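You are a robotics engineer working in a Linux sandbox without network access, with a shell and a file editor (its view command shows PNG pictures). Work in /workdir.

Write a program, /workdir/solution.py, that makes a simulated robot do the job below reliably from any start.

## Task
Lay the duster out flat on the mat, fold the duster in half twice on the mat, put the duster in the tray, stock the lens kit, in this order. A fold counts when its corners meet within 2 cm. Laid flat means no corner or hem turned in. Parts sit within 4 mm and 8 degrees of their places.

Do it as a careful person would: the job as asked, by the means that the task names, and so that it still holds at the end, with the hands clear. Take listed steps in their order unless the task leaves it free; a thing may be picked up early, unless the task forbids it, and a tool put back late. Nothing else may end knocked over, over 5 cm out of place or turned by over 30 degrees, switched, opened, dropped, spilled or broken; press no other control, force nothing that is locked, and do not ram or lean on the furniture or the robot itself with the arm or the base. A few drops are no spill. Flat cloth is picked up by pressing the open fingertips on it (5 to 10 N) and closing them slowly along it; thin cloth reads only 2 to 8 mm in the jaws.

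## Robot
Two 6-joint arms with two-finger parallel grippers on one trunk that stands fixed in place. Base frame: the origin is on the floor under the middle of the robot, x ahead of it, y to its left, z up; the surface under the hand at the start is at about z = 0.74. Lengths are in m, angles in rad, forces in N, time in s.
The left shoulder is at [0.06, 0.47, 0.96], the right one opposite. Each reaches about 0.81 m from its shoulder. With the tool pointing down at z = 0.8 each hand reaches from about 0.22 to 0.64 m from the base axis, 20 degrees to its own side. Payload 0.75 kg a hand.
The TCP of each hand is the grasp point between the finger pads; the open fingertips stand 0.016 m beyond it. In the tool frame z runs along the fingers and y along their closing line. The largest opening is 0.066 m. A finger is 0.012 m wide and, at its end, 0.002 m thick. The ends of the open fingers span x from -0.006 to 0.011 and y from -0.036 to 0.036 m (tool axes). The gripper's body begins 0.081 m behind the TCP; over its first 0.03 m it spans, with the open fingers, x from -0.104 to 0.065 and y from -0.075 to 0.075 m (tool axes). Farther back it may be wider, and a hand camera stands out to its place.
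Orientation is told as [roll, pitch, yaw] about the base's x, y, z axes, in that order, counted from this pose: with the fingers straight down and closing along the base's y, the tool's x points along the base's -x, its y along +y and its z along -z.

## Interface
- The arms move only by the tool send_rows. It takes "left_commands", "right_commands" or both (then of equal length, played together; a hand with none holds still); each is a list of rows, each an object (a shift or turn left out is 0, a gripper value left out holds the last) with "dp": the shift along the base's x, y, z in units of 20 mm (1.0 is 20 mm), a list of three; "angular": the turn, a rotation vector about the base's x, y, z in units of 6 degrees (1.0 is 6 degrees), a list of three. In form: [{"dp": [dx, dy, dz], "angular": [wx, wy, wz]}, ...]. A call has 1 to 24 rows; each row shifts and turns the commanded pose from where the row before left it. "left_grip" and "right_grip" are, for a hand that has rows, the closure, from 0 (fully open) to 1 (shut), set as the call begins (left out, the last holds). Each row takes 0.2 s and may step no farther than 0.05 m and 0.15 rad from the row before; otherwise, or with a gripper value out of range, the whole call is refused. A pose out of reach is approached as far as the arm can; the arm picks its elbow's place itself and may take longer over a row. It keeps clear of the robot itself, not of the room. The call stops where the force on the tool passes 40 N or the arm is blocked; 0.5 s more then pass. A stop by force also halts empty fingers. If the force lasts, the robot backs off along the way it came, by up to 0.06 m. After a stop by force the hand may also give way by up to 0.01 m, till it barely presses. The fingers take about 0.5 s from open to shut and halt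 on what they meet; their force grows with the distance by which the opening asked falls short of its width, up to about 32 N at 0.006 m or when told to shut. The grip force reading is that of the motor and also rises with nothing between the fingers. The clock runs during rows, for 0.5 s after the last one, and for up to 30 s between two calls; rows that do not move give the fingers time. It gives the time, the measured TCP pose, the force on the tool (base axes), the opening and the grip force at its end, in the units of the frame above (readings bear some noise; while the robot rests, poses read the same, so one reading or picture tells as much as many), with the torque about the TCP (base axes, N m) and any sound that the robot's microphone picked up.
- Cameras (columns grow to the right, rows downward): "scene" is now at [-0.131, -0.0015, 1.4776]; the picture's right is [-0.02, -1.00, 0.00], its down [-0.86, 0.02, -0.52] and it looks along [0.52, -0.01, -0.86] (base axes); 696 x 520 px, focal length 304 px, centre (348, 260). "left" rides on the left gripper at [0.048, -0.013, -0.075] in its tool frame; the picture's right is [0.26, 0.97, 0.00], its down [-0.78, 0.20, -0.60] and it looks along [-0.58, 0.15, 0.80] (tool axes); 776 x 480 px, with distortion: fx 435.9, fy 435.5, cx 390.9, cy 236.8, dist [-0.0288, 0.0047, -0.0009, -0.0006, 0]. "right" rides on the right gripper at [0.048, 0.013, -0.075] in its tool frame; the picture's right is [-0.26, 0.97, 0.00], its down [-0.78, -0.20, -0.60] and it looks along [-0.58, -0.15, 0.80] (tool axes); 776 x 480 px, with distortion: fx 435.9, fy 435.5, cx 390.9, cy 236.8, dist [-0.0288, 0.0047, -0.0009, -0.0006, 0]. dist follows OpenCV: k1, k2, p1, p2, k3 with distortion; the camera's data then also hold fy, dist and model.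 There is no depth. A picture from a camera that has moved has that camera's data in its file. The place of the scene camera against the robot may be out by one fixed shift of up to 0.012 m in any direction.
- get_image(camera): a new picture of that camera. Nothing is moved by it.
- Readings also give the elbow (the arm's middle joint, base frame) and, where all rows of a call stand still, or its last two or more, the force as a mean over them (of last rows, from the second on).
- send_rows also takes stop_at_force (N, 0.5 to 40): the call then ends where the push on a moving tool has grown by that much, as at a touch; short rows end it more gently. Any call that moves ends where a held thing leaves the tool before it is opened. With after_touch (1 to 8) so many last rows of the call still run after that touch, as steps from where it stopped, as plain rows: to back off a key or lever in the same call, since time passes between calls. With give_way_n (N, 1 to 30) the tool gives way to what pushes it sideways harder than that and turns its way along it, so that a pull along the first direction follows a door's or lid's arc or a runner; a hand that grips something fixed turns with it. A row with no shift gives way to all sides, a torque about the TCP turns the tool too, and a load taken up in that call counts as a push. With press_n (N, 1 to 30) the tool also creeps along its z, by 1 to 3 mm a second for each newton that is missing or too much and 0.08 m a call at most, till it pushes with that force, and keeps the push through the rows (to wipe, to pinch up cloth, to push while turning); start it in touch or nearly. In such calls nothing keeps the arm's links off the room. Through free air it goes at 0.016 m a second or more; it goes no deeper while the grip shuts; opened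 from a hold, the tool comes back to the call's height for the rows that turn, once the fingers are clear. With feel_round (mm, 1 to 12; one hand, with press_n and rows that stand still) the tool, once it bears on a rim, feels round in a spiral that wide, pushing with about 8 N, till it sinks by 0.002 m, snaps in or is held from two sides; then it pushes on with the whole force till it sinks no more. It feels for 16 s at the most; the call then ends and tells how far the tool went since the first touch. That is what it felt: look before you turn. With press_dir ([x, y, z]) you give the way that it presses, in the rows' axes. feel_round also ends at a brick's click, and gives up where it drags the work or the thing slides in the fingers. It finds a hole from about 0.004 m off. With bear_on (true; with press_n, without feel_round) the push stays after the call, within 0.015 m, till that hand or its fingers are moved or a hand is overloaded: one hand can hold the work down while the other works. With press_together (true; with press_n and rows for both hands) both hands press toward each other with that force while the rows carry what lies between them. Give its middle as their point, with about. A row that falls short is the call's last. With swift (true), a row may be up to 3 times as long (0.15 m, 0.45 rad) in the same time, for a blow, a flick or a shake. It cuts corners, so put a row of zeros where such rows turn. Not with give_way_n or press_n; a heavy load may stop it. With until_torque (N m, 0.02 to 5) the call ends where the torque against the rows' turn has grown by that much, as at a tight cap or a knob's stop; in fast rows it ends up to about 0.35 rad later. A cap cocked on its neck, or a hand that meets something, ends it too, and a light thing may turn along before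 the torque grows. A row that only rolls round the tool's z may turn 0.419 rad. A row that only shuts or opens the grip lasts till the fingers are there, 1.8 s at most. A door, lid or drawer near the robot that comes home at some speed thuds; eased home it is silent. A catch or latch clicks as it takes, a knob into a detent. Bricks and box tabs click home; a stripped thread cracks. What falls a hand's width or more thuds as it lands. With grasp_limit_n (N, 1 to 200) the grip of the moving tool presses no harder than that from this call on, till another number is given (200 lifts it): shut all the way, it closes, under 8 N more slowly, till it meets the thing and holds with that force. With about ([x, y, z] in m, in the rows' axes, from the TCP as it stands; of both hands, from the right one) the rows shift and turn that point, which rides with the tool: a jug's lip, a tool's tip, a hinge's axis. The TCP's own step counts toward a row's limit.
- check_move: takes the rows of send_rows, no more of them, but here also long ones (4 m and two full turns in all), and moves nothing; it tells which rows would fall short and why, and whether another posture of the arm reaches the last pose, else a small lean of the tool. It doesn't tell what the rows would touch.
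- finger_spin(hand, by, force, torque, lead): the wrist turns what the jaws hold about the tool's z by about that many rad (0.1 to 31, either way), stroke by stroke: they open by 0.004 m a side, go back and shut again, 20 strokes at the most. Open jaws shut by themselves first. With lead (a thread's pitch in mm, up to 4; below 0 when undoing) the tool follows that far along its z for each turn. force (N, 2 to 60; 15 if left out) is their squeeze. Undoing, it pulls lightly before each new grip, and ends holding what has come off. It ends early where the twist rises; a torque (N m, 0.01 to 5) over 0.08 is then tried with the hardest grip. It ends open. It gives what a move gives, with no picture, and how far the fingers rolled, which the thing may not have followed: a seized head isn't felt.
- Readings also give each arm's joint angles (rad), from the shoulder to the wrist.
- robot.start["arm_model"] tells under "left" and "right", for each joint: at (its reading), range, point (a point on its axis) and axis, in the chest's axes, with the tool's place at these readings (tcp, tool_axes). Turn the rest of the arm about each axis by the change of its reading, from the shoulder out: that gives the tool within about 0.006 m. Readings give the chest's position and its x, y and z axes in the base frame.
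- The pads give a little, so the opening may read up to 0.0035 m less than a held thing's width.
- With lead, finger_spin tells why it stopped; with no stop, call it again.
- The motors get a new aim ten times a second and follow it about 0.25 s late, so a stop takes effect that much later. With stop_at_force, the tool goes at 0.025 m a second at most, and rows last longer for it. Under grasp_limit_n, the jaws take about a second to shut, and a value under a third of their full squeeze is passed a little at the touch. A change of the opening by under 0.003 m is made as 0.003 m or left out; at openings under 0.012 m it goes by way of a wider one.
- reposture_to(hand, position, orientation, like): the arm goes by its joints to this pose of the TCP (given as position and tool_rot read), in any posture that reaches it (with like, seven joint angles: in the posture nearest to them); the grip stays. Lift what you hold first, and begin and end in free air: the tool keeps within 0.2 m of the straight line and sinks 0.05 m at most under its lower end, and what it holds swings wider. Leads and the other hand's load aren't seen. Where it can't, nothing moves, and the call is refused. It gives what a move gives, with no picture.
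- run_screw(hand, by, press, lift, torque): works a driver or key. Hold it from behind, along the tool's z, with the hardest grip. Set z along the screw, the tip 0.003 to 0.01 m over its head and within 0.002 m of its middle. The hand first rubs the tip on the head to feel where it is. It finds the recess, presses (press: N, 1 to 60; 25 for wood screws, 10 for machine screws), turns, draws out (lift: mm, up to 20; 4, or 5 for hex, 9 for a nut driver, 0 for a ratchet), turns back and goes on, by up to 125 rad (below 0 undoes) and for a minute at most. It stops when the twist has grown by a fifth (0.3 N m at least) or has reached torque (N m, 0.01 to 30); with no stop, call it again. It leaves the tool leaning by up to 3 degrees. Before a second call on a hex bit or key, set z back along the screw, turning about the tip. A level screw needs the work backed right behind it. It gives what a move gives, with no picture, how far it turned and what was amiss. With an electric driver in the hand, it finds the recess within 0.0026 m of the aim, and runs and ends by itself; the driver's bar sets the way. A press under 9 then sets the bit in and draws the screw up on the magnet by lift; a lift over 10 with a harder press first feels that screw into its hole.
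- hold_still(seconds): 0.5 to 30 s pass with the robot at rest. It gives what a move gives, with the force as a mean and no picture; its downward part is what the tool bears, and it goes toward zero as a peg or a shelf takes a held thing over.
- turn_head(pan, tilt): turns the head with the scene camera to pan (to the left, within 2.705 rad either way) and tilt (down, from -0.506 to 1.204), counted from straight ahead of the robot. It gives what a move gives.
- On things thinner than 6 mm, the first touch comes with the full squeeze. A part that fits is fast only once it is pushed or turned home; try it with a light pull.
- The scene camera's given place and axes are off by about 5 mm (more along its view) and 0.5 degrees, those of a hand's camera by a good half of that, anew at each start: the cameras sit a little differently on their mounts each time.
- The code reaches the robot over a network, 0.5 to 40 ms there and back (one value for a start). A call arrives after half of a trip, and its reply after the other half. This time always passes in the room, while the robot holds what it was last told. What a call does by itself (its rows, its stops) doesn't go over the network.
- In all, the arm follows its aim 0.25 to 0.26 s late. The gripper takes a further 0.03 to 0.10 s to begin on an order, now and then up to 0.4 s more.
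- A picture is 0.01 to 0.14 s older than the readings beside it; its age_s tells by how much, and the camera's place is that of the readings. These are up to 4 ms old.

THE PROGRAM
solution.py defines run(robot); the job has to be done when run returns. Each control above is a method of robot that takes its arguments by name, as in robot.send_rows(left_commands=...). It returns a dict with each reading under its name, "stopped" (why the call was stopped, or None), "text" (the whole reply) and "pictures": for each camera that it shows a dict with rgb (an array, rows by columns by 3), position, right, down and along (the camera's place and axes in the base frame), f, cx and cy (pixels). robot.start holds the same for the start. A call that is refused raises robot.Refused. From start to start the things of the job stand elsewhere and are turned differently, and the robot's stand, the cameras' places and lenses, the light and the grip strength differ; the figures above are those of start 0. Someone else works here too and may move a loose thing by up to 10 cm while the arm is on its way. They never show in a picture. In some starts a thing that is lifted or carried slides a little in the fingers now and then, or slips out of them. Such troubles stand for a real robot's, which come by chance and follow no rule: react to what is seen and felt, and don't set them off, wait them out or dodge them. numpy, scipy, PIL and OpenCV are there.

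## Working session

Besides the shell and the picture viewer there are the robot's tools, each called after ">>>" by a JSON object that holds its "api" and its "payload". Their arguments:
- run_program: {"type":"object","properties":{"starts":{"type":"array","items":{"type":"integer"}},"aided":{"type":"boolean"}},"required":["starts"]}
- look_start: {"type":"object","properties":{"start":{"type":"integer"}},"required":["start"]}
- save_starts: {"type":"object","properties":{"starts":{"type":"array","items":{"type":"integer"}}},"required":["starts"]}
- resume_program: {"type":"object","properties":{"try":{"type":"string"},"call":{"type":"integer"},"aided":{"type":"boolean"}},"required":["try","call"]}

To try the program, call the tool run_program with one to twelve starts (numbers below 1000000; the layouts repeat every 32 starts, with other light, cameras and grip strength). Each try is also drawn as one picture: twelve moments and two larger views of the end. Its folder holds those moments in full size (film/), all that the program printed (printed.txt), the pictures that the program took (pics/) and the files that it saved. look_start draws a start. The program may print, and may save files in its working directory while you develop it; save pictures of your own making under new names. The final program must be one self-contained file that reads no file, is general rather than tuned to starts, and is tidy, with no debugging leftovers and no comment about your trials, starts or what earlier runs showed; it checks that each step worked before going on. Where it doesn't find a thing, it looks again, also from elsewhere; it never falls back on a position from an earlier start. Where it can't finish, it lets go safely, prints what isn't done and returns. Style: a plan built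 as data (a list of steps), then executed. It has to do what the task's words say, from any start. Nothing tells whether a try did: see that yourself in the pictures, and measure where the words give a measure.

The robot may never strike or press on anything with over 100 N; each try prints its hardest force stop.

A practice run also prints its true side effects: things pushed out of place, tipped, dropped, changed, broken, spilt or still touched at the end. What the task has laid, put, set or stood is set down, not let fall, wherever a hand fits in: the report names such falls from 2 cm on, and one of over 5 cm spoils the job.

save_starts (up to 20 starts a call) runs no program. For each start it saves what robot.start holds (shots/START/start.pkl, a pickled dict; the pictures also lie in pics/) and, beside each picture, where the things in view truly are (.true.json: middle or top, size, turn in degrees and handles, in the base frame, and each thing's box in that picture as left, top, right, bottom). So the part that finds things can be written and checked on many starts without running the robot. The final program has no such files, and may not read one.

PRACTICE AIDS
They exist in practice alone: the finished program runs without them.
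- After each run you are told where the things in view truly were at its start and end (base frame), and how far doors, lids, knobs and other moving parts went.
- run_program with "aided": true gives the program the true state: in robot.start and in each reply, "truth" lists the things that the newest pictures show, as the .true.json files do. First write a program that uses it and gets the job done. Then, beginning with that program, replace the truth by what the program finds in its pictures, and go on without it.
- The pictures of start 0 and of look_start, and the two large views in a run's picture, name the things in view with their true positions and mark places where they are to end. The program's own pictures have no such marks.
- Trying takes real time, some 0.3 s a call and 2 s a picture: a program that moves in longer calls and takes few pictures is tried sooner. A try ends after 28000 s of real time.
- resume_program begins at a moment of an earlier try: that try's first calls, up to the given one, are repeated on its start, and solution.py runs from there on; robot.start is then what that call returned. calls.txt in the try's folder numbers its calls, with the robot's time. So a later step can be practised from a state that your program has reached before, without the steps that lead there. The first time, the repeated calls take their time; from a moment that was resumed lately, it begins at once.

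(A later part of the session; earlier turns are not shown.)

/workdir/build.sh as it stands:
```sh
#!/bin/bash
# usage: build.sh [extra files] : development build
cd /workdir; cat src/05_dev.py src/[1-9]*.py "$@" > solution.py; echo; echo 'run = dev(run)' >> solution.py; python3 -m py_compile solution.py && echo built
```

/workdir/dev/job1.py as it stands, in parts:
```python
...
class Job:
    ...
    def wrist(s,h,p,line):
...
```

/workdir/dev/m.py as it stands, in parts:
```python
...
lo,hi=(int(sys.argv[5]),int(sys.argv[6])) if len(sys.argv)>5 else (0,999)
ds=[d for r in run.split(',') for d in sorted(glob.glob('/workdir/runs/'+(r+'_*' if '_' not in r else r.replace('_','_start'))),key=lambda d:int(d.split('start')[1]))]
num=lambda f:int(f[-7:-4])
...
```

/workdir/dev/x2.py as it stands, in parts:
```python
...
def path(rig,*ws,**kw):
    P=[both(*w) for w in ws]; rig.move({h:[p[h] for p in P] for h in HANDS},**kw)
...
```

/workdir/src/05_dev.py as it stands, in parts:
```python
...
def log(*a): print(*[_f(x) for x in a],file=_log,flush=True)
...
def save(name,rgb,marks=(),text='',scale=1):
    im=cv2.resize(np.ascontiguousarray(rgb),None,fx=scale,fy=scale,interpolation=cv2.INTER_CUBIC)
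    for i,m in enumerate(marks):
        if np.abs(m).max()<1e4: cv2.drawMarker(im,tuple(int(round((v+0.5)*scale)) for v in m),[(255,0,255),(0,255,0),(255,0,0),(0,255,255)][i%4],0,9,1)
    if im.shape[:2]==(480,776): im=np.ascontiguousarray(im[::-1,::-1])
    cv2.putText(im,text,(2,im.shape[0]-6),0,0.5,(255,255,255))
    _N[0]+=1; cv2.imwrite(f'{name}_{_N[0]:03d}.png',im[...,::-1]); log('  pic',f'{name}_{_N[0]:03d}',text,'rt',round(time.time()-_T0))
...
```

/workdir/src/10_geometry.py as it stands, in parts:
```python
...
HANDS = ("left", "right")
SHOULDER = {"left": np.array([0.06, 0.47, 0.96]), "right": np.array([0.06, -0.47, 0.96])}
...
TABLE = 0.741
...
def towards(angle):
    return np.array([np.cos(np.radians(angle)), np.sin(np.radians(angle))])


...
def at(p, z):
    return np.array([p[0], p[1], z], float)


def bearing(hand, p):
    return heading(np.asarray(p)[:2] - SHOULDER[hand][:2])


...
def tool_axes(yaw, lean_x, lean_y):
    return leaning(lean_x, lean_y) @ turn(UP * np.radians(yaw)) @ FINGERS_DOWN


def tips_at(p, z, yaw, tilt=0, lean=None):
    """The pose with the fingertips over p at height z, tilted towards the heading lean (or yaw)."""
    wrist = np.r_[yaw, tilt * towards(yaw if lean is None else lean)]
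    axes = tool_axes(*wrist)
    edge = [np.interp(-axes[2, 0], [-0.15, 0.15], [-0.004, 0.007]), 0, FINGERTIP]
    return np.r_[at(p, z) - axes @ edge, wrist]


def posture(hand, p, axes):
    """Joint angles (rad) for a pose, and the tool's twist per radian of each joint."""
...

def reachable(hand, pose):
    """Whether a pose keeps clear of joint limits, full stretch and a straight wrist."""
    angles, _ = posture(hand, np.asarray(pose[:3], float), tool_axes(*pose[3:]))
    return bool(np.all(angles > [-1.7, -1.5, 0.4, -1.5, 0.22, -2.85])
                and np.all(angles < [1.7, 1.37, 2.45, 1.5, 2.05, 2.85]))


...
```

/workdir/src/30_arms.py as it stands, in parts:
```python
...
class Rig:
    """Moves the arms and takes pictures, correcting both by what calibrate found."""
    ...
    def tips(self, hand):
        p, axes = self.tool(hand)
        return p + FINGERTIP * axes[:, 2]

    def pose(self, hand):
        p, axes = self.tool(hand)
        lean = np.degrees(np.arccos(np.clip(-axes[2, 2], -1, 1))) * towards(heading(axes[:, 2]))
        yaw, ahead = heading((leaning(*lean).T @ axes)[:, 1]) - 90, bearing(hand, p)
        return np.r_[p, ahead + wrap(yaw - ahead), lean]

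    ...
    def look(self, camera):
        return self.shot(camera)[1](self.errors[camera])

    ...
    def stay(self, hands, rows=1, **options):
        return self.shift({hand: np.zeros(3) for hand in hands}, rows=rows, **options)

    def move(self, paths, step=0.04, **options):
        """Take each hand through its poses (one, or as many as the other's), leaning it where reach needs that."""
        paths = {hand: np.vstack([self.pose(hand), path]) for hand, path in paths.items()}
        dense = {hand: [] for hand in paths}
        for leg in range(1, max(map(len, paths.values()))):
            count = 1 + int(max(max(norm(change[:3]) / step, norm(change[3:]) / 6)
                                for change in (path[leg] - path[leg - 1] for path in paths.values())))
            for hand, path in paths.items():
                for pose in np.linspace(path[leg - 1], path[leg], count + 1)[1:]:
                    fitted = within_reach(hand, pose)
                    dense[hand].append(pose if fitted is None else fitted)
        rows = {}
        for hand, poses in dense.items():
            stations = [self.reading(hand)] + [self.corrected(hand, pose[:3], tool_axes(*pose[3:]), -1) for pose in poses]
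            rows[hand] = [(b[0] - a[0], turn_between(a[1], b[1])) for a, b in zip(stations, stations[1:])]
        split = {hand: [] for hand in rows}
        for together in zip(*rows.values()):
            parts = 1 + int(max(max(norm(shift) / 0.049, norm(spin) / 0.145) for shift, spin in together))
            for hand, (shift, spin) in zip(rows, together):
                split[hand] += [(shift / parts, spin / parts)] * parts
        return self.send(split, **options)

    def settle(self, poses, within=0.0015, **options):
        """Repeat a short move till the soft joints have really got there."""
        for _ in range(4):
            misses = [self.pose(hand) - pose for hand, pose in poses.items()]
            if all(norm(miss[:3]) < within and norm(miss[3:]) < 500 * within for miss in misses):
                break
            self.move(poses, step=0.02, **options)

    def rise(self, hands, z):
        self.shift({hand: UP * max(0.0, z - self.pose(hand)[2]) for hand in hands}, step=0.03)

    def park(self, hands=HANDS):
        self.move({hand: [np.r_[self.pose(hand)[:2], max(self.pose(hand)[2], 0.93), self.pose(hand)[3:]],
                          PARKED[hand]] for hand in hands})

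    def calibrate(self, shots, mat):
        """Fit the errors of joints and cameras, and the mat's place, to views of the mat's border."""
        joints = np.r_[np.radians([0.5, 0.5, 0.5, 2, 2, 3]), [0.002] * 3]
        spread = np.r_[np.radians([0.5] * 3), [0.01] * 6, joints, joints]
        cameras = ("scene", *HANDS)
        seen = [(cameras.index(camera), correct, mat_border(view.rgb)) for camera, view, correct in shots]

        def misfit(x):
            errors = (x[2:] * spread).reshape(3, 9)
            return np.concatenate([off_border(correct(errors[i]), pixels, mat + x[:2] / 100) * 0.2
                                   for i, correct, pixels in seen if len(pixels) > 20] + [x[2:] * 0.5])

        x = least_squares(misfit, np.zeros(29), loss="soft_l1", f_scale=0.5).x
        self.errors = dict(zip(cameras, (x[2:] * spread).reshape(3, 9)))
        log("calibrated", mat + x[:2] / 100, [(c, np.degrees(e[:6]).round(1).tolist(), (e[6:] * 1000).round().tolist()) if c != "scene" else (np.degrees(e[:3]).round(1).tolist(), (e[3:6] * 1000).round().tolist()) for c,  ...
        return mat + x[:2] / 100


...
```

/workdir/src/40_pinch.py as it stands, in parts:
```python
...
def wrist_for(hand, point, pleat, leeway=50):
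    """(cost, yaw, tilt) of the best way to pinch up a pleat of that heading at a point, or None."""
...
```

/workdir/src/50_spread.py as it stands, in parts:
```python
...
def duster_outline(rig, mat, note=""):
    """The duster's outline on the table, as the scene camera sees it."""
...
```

View /workdir/pics/a.png

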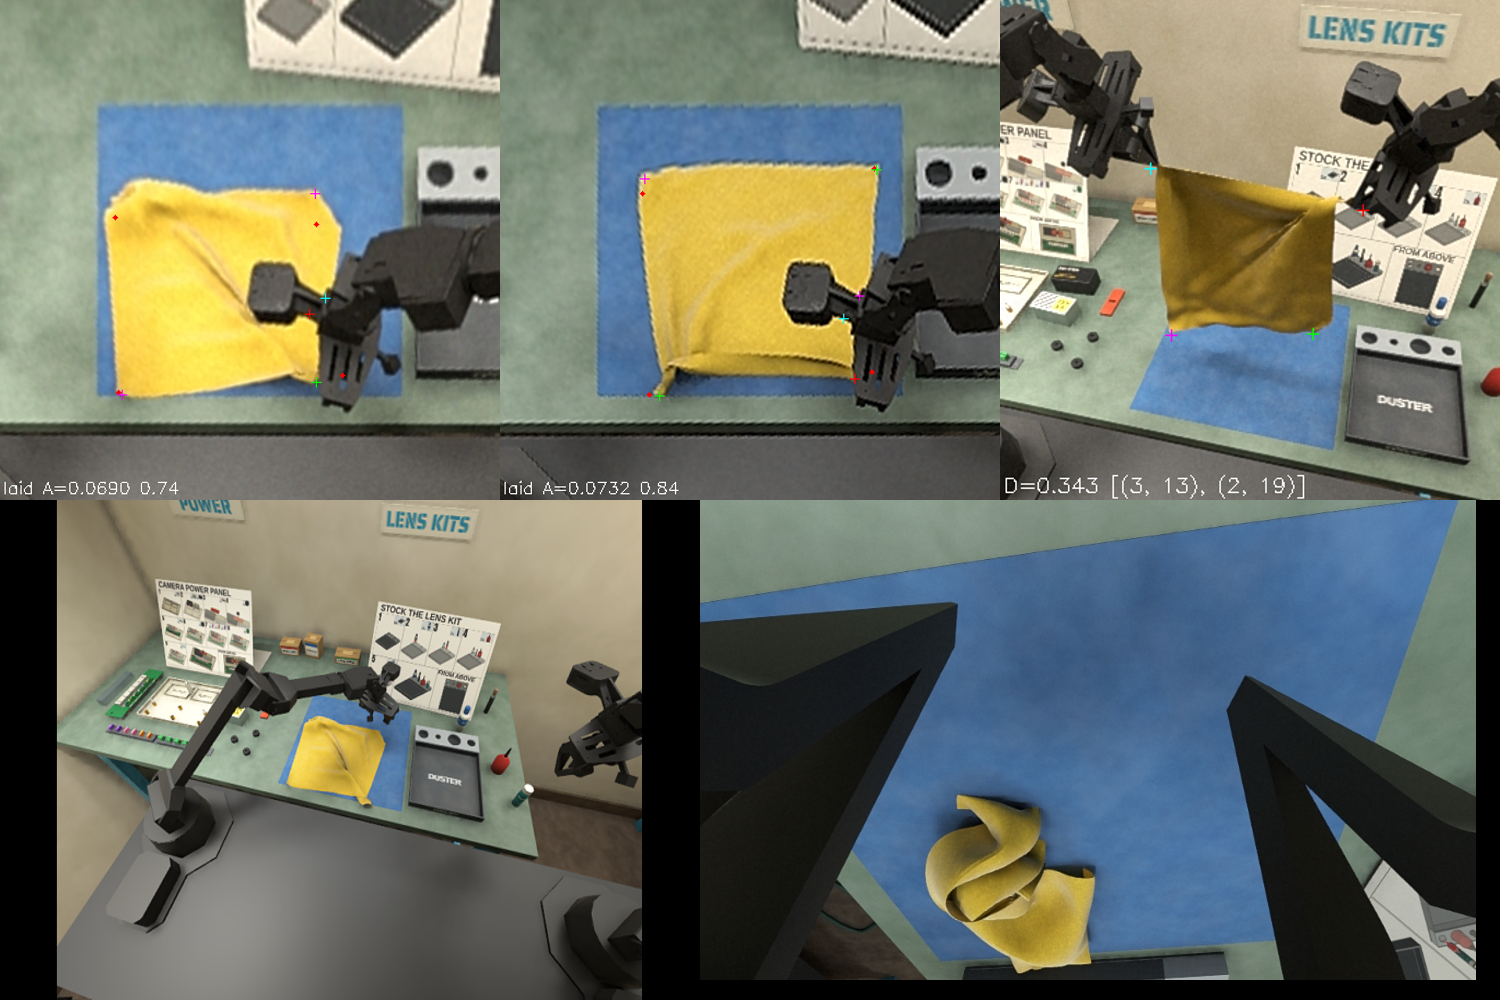

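```bash
cd /workdir; cat > dev/cal.py <<'EOF'
# cal.py RUN:CALL ... : prints a snippet with each try's calibration, keyed by the time at that call
import sys,re,ast,numpy as np
out={}
for a in sys.argv[1:]:
    r,c=a.split(':'); d='/workdir/runs/'+r.replace('_','_start')
    t=[float(l.split()[1]) for l in open(d+'/calls.txt') if l.split()[0]==c][0]
    l=[l for l in open(d+'/log.txt') if l.startswith('calibrated')][0]
    mat,e=ast.literal_eval('('+l[len('calibrated'):l.index('rms')].strip().replace('] [[','], [[',1)+')')
    E={'scene':np.r_[np.radians(e[0][0]),np.array(e[0][1])/1000,0,0,0].round(5).tolist()}
    for h,j,p in e[1:]: E[h]=np.r_[np.radians(j),np.array(p)/1000].round(5).tolist()
    out[t]=(mat,E)
print('CAL=',out)
print('''def resumed(robot):
    rig=Rig(robot); mat,E=CAL[min(CAL,key=lambda t:abs(t-robot.start['time']))]; rig.errors={k:np.array(v) for k,v in E.items()}
    log('calibrated',np.array(mat),[(c, np.degrees(e[:6]).round(2).tolist(), (e[6:] * 1000).round(1).tolist()) if c != "scene" else (np.degrees(e[:3]).round(2).tolist(), (e[3:6] * 1000).round(1).tolist()) for c, e in rig.errors.items()],'rms')
    return rig,np.array(mat)''')
EOF
sed -i 's/np.degrees(e\[:6\]).round(1)/np.degrees(e[:6]).round(2)/; s/(e\[6:\] \* 1000).round()/(e[6:] * 1000).round(1)/; s/np.degrees(e\[:3\]).round(1)/np.degrees(e[:3]).round(2)/; s/(e\[3:6\] \* 1000).round()/(e[3:6] * 1000).round(1)/' src/30_arms.py
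for s in 12 4; do tac runs/018_start$s/log.txt | sed '/^LAY/q' | tac | head -5 | cut -c1-170; done
python3 - <<'EOF'
import re
p='/workdir/src/10_geometry.py'; s=open(p).read()
a=s.index('def reachable')
s=s[:a]+'''def reachable(hand, pose, least_bend=0.4):
    """Whether a pose keeps clear of joint limits, full stretch and a straight wrist."""
    angles, _ = posture(hand, np.asarray(pose[:3], float), tool_axes(*pose[3:]))
    return bool(np.all(angles > [-1.7, -1.5, least_bend, -1.5, 0.22, -2.85])
                and np.all(angles < [1.7, 1.37, 2.45, 1.5, 2.05, 2.85]))


def within_reach(hand, pose):
    """The pose with the least added lean at which it is reachable; high up, with room to spare."""
    outward = np.r_[0, 0, 0, 0, towards(bearing(hand, pose))]
    for least_bend in (np.interp(pose[2], [0.83, 0.95], [0.4, 0.75]), 0.55, 0.4, 0.25):
        for extra in sorted(range(-40, 82, 2), key=abs):
            if reachable(hand, pose + extra * outward, least_bend):
                return pose + extra * outward
    return pose
'''
open(p,'w').write(s)
p='/workdir/src/30_arms.py'; s=open(p).read()
s=s.replace('''                for pose in np.linspace(path[leg - 1], path[leg], count + 1)[1:]:
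                    fitted = within_reach(hand, pose)
                    dense[hand].append(pose if fitted is None else fitted)
''','''                dense[hand] += [within_reach(hand, pose) for pose in np.linspace(*path[leg - 1:leg + 1], count + 1)[1:]]
''')
open(p,'w').write(s)
EOF
```

```text
LAY 0.276 0.343 0.03 0.6324
  > 80 107.4 l [0.382, 0.308, 0.858] [80, 18, -8] F[0.8, 0.3, 0.7] w0.0016/29.0 r [0.387, 0.027, 0.843] [80, 11, 15] F[1.3, 4.3, -1.2] w0.0016/29.2  
  > 81 108.9 l [0.294, 0.308, 0.781] [80, 10, -6] F[0.5, -1.0, 1.8] w0.0016/28.9 r [0.296, 0.026, 0.776] [80, 7, 14] F[1.1, 2.9, -0.1] w0.0016/28.6  
  > 82 109.9 l [0.293, 0.308, 0.78] [80, 10, -6] F[0.2, -1.5, 1.6] w0.0296/0.1  
  > 83 111.0 l [0.287, 0.311, 0.853] [80, 9, -6] F[-0.5, 0.7, -1.7] w0.0296/0.1  
LAY 0.2752 0.3166 0.0336 0.6292
  > 122 159.7 l [0.368, 0.312, 0.838] [81, 17, -7] F[0.6, -1.0, 2.4] w0.0015/33.2 r [0.369, 0.031, 0.83] [80, 11, 14] F[2.1, 3.0, -0.2] w0.0015/33.2  
  > 123 161.1 l [0.294, 0.31, 0.781] [81, 11, -6] F[0.2, -1.0, 1.3] w0.0015/33.0 r [0.292, 0.028, 0.774] [80, 7, 13] F[0.8, 2.9, -0.4] w0.0015/32.9  
  > 124 162.0 l [0.293, 0.311, 0.781] [81, 10, -6] F[0.2, 0.2, 0.6] w0.0296/0.0  
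  > 125 163.2 l [0.285, 0.31, 0.852] [80, 8, -6] F[-0.4, 0.5, -1.9] w0.0296/0.1  
```

```bash
cd /workdir; python3 dev/cal.py 018_12:81 018_4:123 > dev/c.py; cat >> src/40_pinch.py <<'EOF'


def drag(rig, strokes):
    """Press a fingertip of each hand on the cloth at a start and pull it along the table by a shift."""
    wrists = {}
    for hand, (start, shift) in strokes.items():
        farthest = max(start, start + shift, key=lambda p: norm(p - SHOULDER[hand][:2]))
        wrists[hand] = wrist_for(hand, farthest, bearing(hand, farthest), 0)[1:]
    rig.rise(strokes, 0.82)
    rig.move({hand: [tips_at(start, z, *wrists[hand]) for z in (0.82, TABLE + 0.025)]
              for hand, (start, _) in strokes.items()}, grip=dict.fromkeys(strokes, 0.012))
    rig.settle({hand: tips_at(start, TABLE + 0.008, *wrists[hand]) for hand, (start, _) in strokes.items()}, 0.004)
    rig.stay(strokes, rows=6, **LIGHT_PRESS)
    rig.shift({hand: at(shift, 0) for hand, (_, shift) in strokes.items()}, step=0.008, **LIGHT_PRESS)
    rig.rise(strokes, 0.82)
EOF
sed -i 's/^PRESS = .*/&\nLIGHT_PRESS = {"press_n": 4, "press_dir": [0, 0, -1]}/' src/40_pinch.py
cat > dev/x5.py <<'EOF'
def run(robot):
    rig,mat=resumed(robot)
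    P={h:rig.pose(h) for h in HANDS}
    rig.move({h:tips_at((0.205,rig.tips(h)[1]),0.757,80,32,180 if h=='left' else 155) for h in HANDS},step=0.012)
    duster_outline(rig,mat,'dragged')
    rig.stay(HANDS,grip=dict.fromkeys(HANDS,0.03)); rig.shift({h:np.array([0.04,0,0.08]) for h in HANDS}); rig.park()
    o=duster_outline(rig,mat,'released'); save('s',rig.look('scene').rgb[130:380,230:480],scale=2)
    x=o[:,0].max(); y=(o[:,1].max()+o[:,1].min())/2
    drag(rig,{'left':(np.array([x-0.05,y]),np.array([0.12,0]))}); rig.park()
    o=duster_outline(rig,mat,'back'); save('s',rig.look('scene').rgb[130:380,230:480],scale=2)
EOF
./build.sh dev/c.py dev/x5.py
```

```text
built
```

>>> {"api": "resume_program", "payload": {"try": "018_start12", "call": 81, "aided": true}}

```text
start 12: the program ran to its end; ended at 134 s after 17 calls; force stops 0; side effects: none; picture: runs/019_start12/film.png
truly, at the start (base frame, m): duster middle [0.391, 0.083, 0.762], its own corners [[0.373, 0.175, 0.741], [0.422, 0.103, 0.742], [0.36, -0.069, 0.741], [0.452, 0.092, 0.741]], 22% lying open; mat top [0.463, 0.139, 0.741], turned -90.0 degrees; tray top [0.403, -0.186, 0.744], turned -90.0 degrees; lens spray bottle middle [0.618, -0.238, 0.788], turned -127.0 degrees; lens brush middle [0.716, -0.339, 0.79], turned -85.0 degrees; air blower middle [0.48, -0.356, 0.79], turned 139.0 degrees; swab tube middle [0.376, -0.4, 0.78], turned -12.0 degrees; tray middle [0.435, -0.186, 0.752], turned -90.0 degrees
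truly, at the end (base frame, m): duster middle [0.41, 0.167, 0.745], its own corners [[0.575, 0.301, 0.744], [0.502, 0.007, 0.741], [0.24, 0.067, 0.751], [0.265, 0.297, 0.756]], 78% lying open; mat top [0.463, 0.139, 0.741], turned -90.0 degrees; tray top [0.403, -0.186, 0.744], turned -90.0 degrees; lens spray bottle middle [0.618, -0.238, 0.788], turned -127.0 degrees; lens brush middle [0.716, -0.339, 0.79], turned -85.0 degrees; air blower middle [0.48, -0.356, 0.79], turned 139.0 degrees; swab tube middle [0.376, -0.4, 0.78], turned -12.0 degrees; thumb nut middle [0.348, 0.484, 0.747], turned -90.0 degrees; thumb nut middle [0.383, 0.549, 0.747], turned -90.0 degrees; thumb nut middle [0.423, 0.484, 0.747], turned -90.0 degrees; screw terminal middle [0.323, 0.634, 0.756], turned -90.0 degrees; screw terminal middle [0.323, 0.666, 0.756], turned -90.0 degrees; tray middle [0.435, -0.186, 0.752], turned -90.0 degrees; supply module middle [0.473, 0.594, 0.761], turned -95.0 degrees; clamp bar middle [0.538, 0.489, 0.744], turned 0.0 degrees
```

>>> {"api": "resume_program", "payload": {"try": "018_start4", "call": 123, "aided": true}}

```text
start 4: the program ran to its end; ended at 186 s after 17 calls; force stops 0; side effects: none; picture: runs/020_start4/film.png
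truly, at the start (base frame, m): duster middle [0.477, 0.146, 0.76], its own corners [[0.47, 0.228, 0.741], [0.515, 0.163, 0.741], [0.456, 0.003, 0.743], [0.536, 0.152, 0.742]], 21% lying open; mat top [0.463, 0.189, 0.741], turned -90.0 degrees; tray top [0.403, -0.136, 0.744], turned -90.0 degrees; lens spray bottle middle [0.651, -0.227, 0.788], turned -163.0 degrees; lens brush middle [0.651, -0.314, 0.79], turned -60.0 degrees; air blower middle [0.402, -0.309, 0.79], turned -78.0 degrees; swab tube middle [0.541, -0.339, 0.78], turned -107.0 degrees; tray middle [0.435, -0.136, 0.752], turned -90.0 degrees
truly, at the end (base frame, m): duster middle [0.402, 0.176, 0.744], its own corners [[0.238, 0.306, 0.749], [0.237, 0.042, 0.741], [0.55, 0.018, 0.745], [0.518, 0.32, 0.741]], 89% lying open; mat top [0.463, 0.189, 0.741], turned -90.0 degrees; tray top [0.403, -0.136, 0.744], turned -90.0 degrees; lens spray bottle middle [0.651, -0.227, 0.788], turned -163.0 degrees; lens brush middle [0.651, -0.314, 0.79], turned -60.0 degrees; air blower middle [0.402, -0.309, 0.79], turned -78.0 degrees; swab tube middle [0.541, -0.339, 0.78], turned -107.0 degrees; thumb nut middle [0.348, 0.534, 0.747], turned -90.0 degrees; thumb nut middle [0.423, 0.534, 0.747], turned -90.0 degrees; thumb nut middle [0.383, 0.599, 0.747], turned -90.0 degrees; screw terminal middle [0.323, 0.684, 0.756], turned -90.0 degrees; screw terminal middle [0.323, 0.716, 0.756], turned -90.0 degrees; supply module middle [0.473, 0.644, 0.761], turned -95.0 degrees; tray middle [0.435, -0.136, 0.752], turned -90.0 degrees; clamp bar middle [0.538, 0.539, 0.744], turned 0.0 degrees
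```

```bash
cd /workdir; python3 dev/m.py 019,020 0 360 v,s; grep -h '  > ' runs/019_start12/log.txt | cut -c1-150 | sed -n '1p;9,13p'; grep -h TOP runs/019*/log.txt runs/020*/log.txt
```

```text
(1800, 720)
  > 1 111.1 l [0.209, 0.306, 0.769] [80, -32, 1] F[-1.7, 1.6, 2.1] w0.0016/28.8 r [0.212, 0.033, 0.773] [79, -29, 13] F[-3.3, -3.7, 2.5] w0.0014/29.1 
  > 12 125.3 l [0.447, 0.165, 0.758] [-31, 5, -3] F[-6.8, 4.9, 10.3] w0.0116/0.5  
  > 13 128.8 l [0.561, 0.153, 0.758] [-32, 5, -4] F[-8.0, 2.7, 5.0] w0.0112/0.1  
  > 14 129.9 l [0.562, 0.165, 0.797] [-31, 4, -2] F[-1.1, 0.6, -1.5] w0.0116/0.2  
  > 15 133.5 l [0.263, 0.443, 1.079] [-10, 13, 0] F[1.4, -0.1, 0.2] w0.0116/0.1 r [0.249, -0.33, 1.051] [30, 9, 5] F[1.1, 0.7, 0.7] w0.0304/0.0  
TOP dragged A=0.0636 [[[0.491, 0.31, 0.741], [0.427, 0.014, 0.741], [0.2, 0.025, 0.768], [0.2, 0.314, 0.759]], 0.78, 0.771]
TOP released A=0.0722 [[[0.491, 0.31, 0.741], [0.427, 0.014, 0.741], [0.212, 0.053, 0.655], [0.221, 0.313, 0.683]], 0.71, 0.761]
TOP back A=0.0792 [[[0.575, 0.301, 0.744], [0.502, 0.007, 0.741], [0.24, 0.067, 0.751], [0.265, 0.297, 0.756]], 0.78, 0.769]
TOP dragged A=0.0682 [[[0.204, 0.322, 0.765], [0.209, 0.029, 0.777], [0.487, 0.025, 0.743], [0.475, 0.342, 0.741]], 0.85, 0.777]
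TOP released A=0.0800 [[[0.229, 0.321, 0.674], [0.227, 0.026, 0.678], [0.487, 0.025, 0.744], [0.474, 0.342, 0.741]], 0.8, 0.757]
TOP back A=0.0877 [[[0.238, 0.306, 0.749], [0.237, 0.042, 0.741], [0.55, 0.018, 0.745], [0.518, 0.32, 0.741]], 0.89, 0.768]
```

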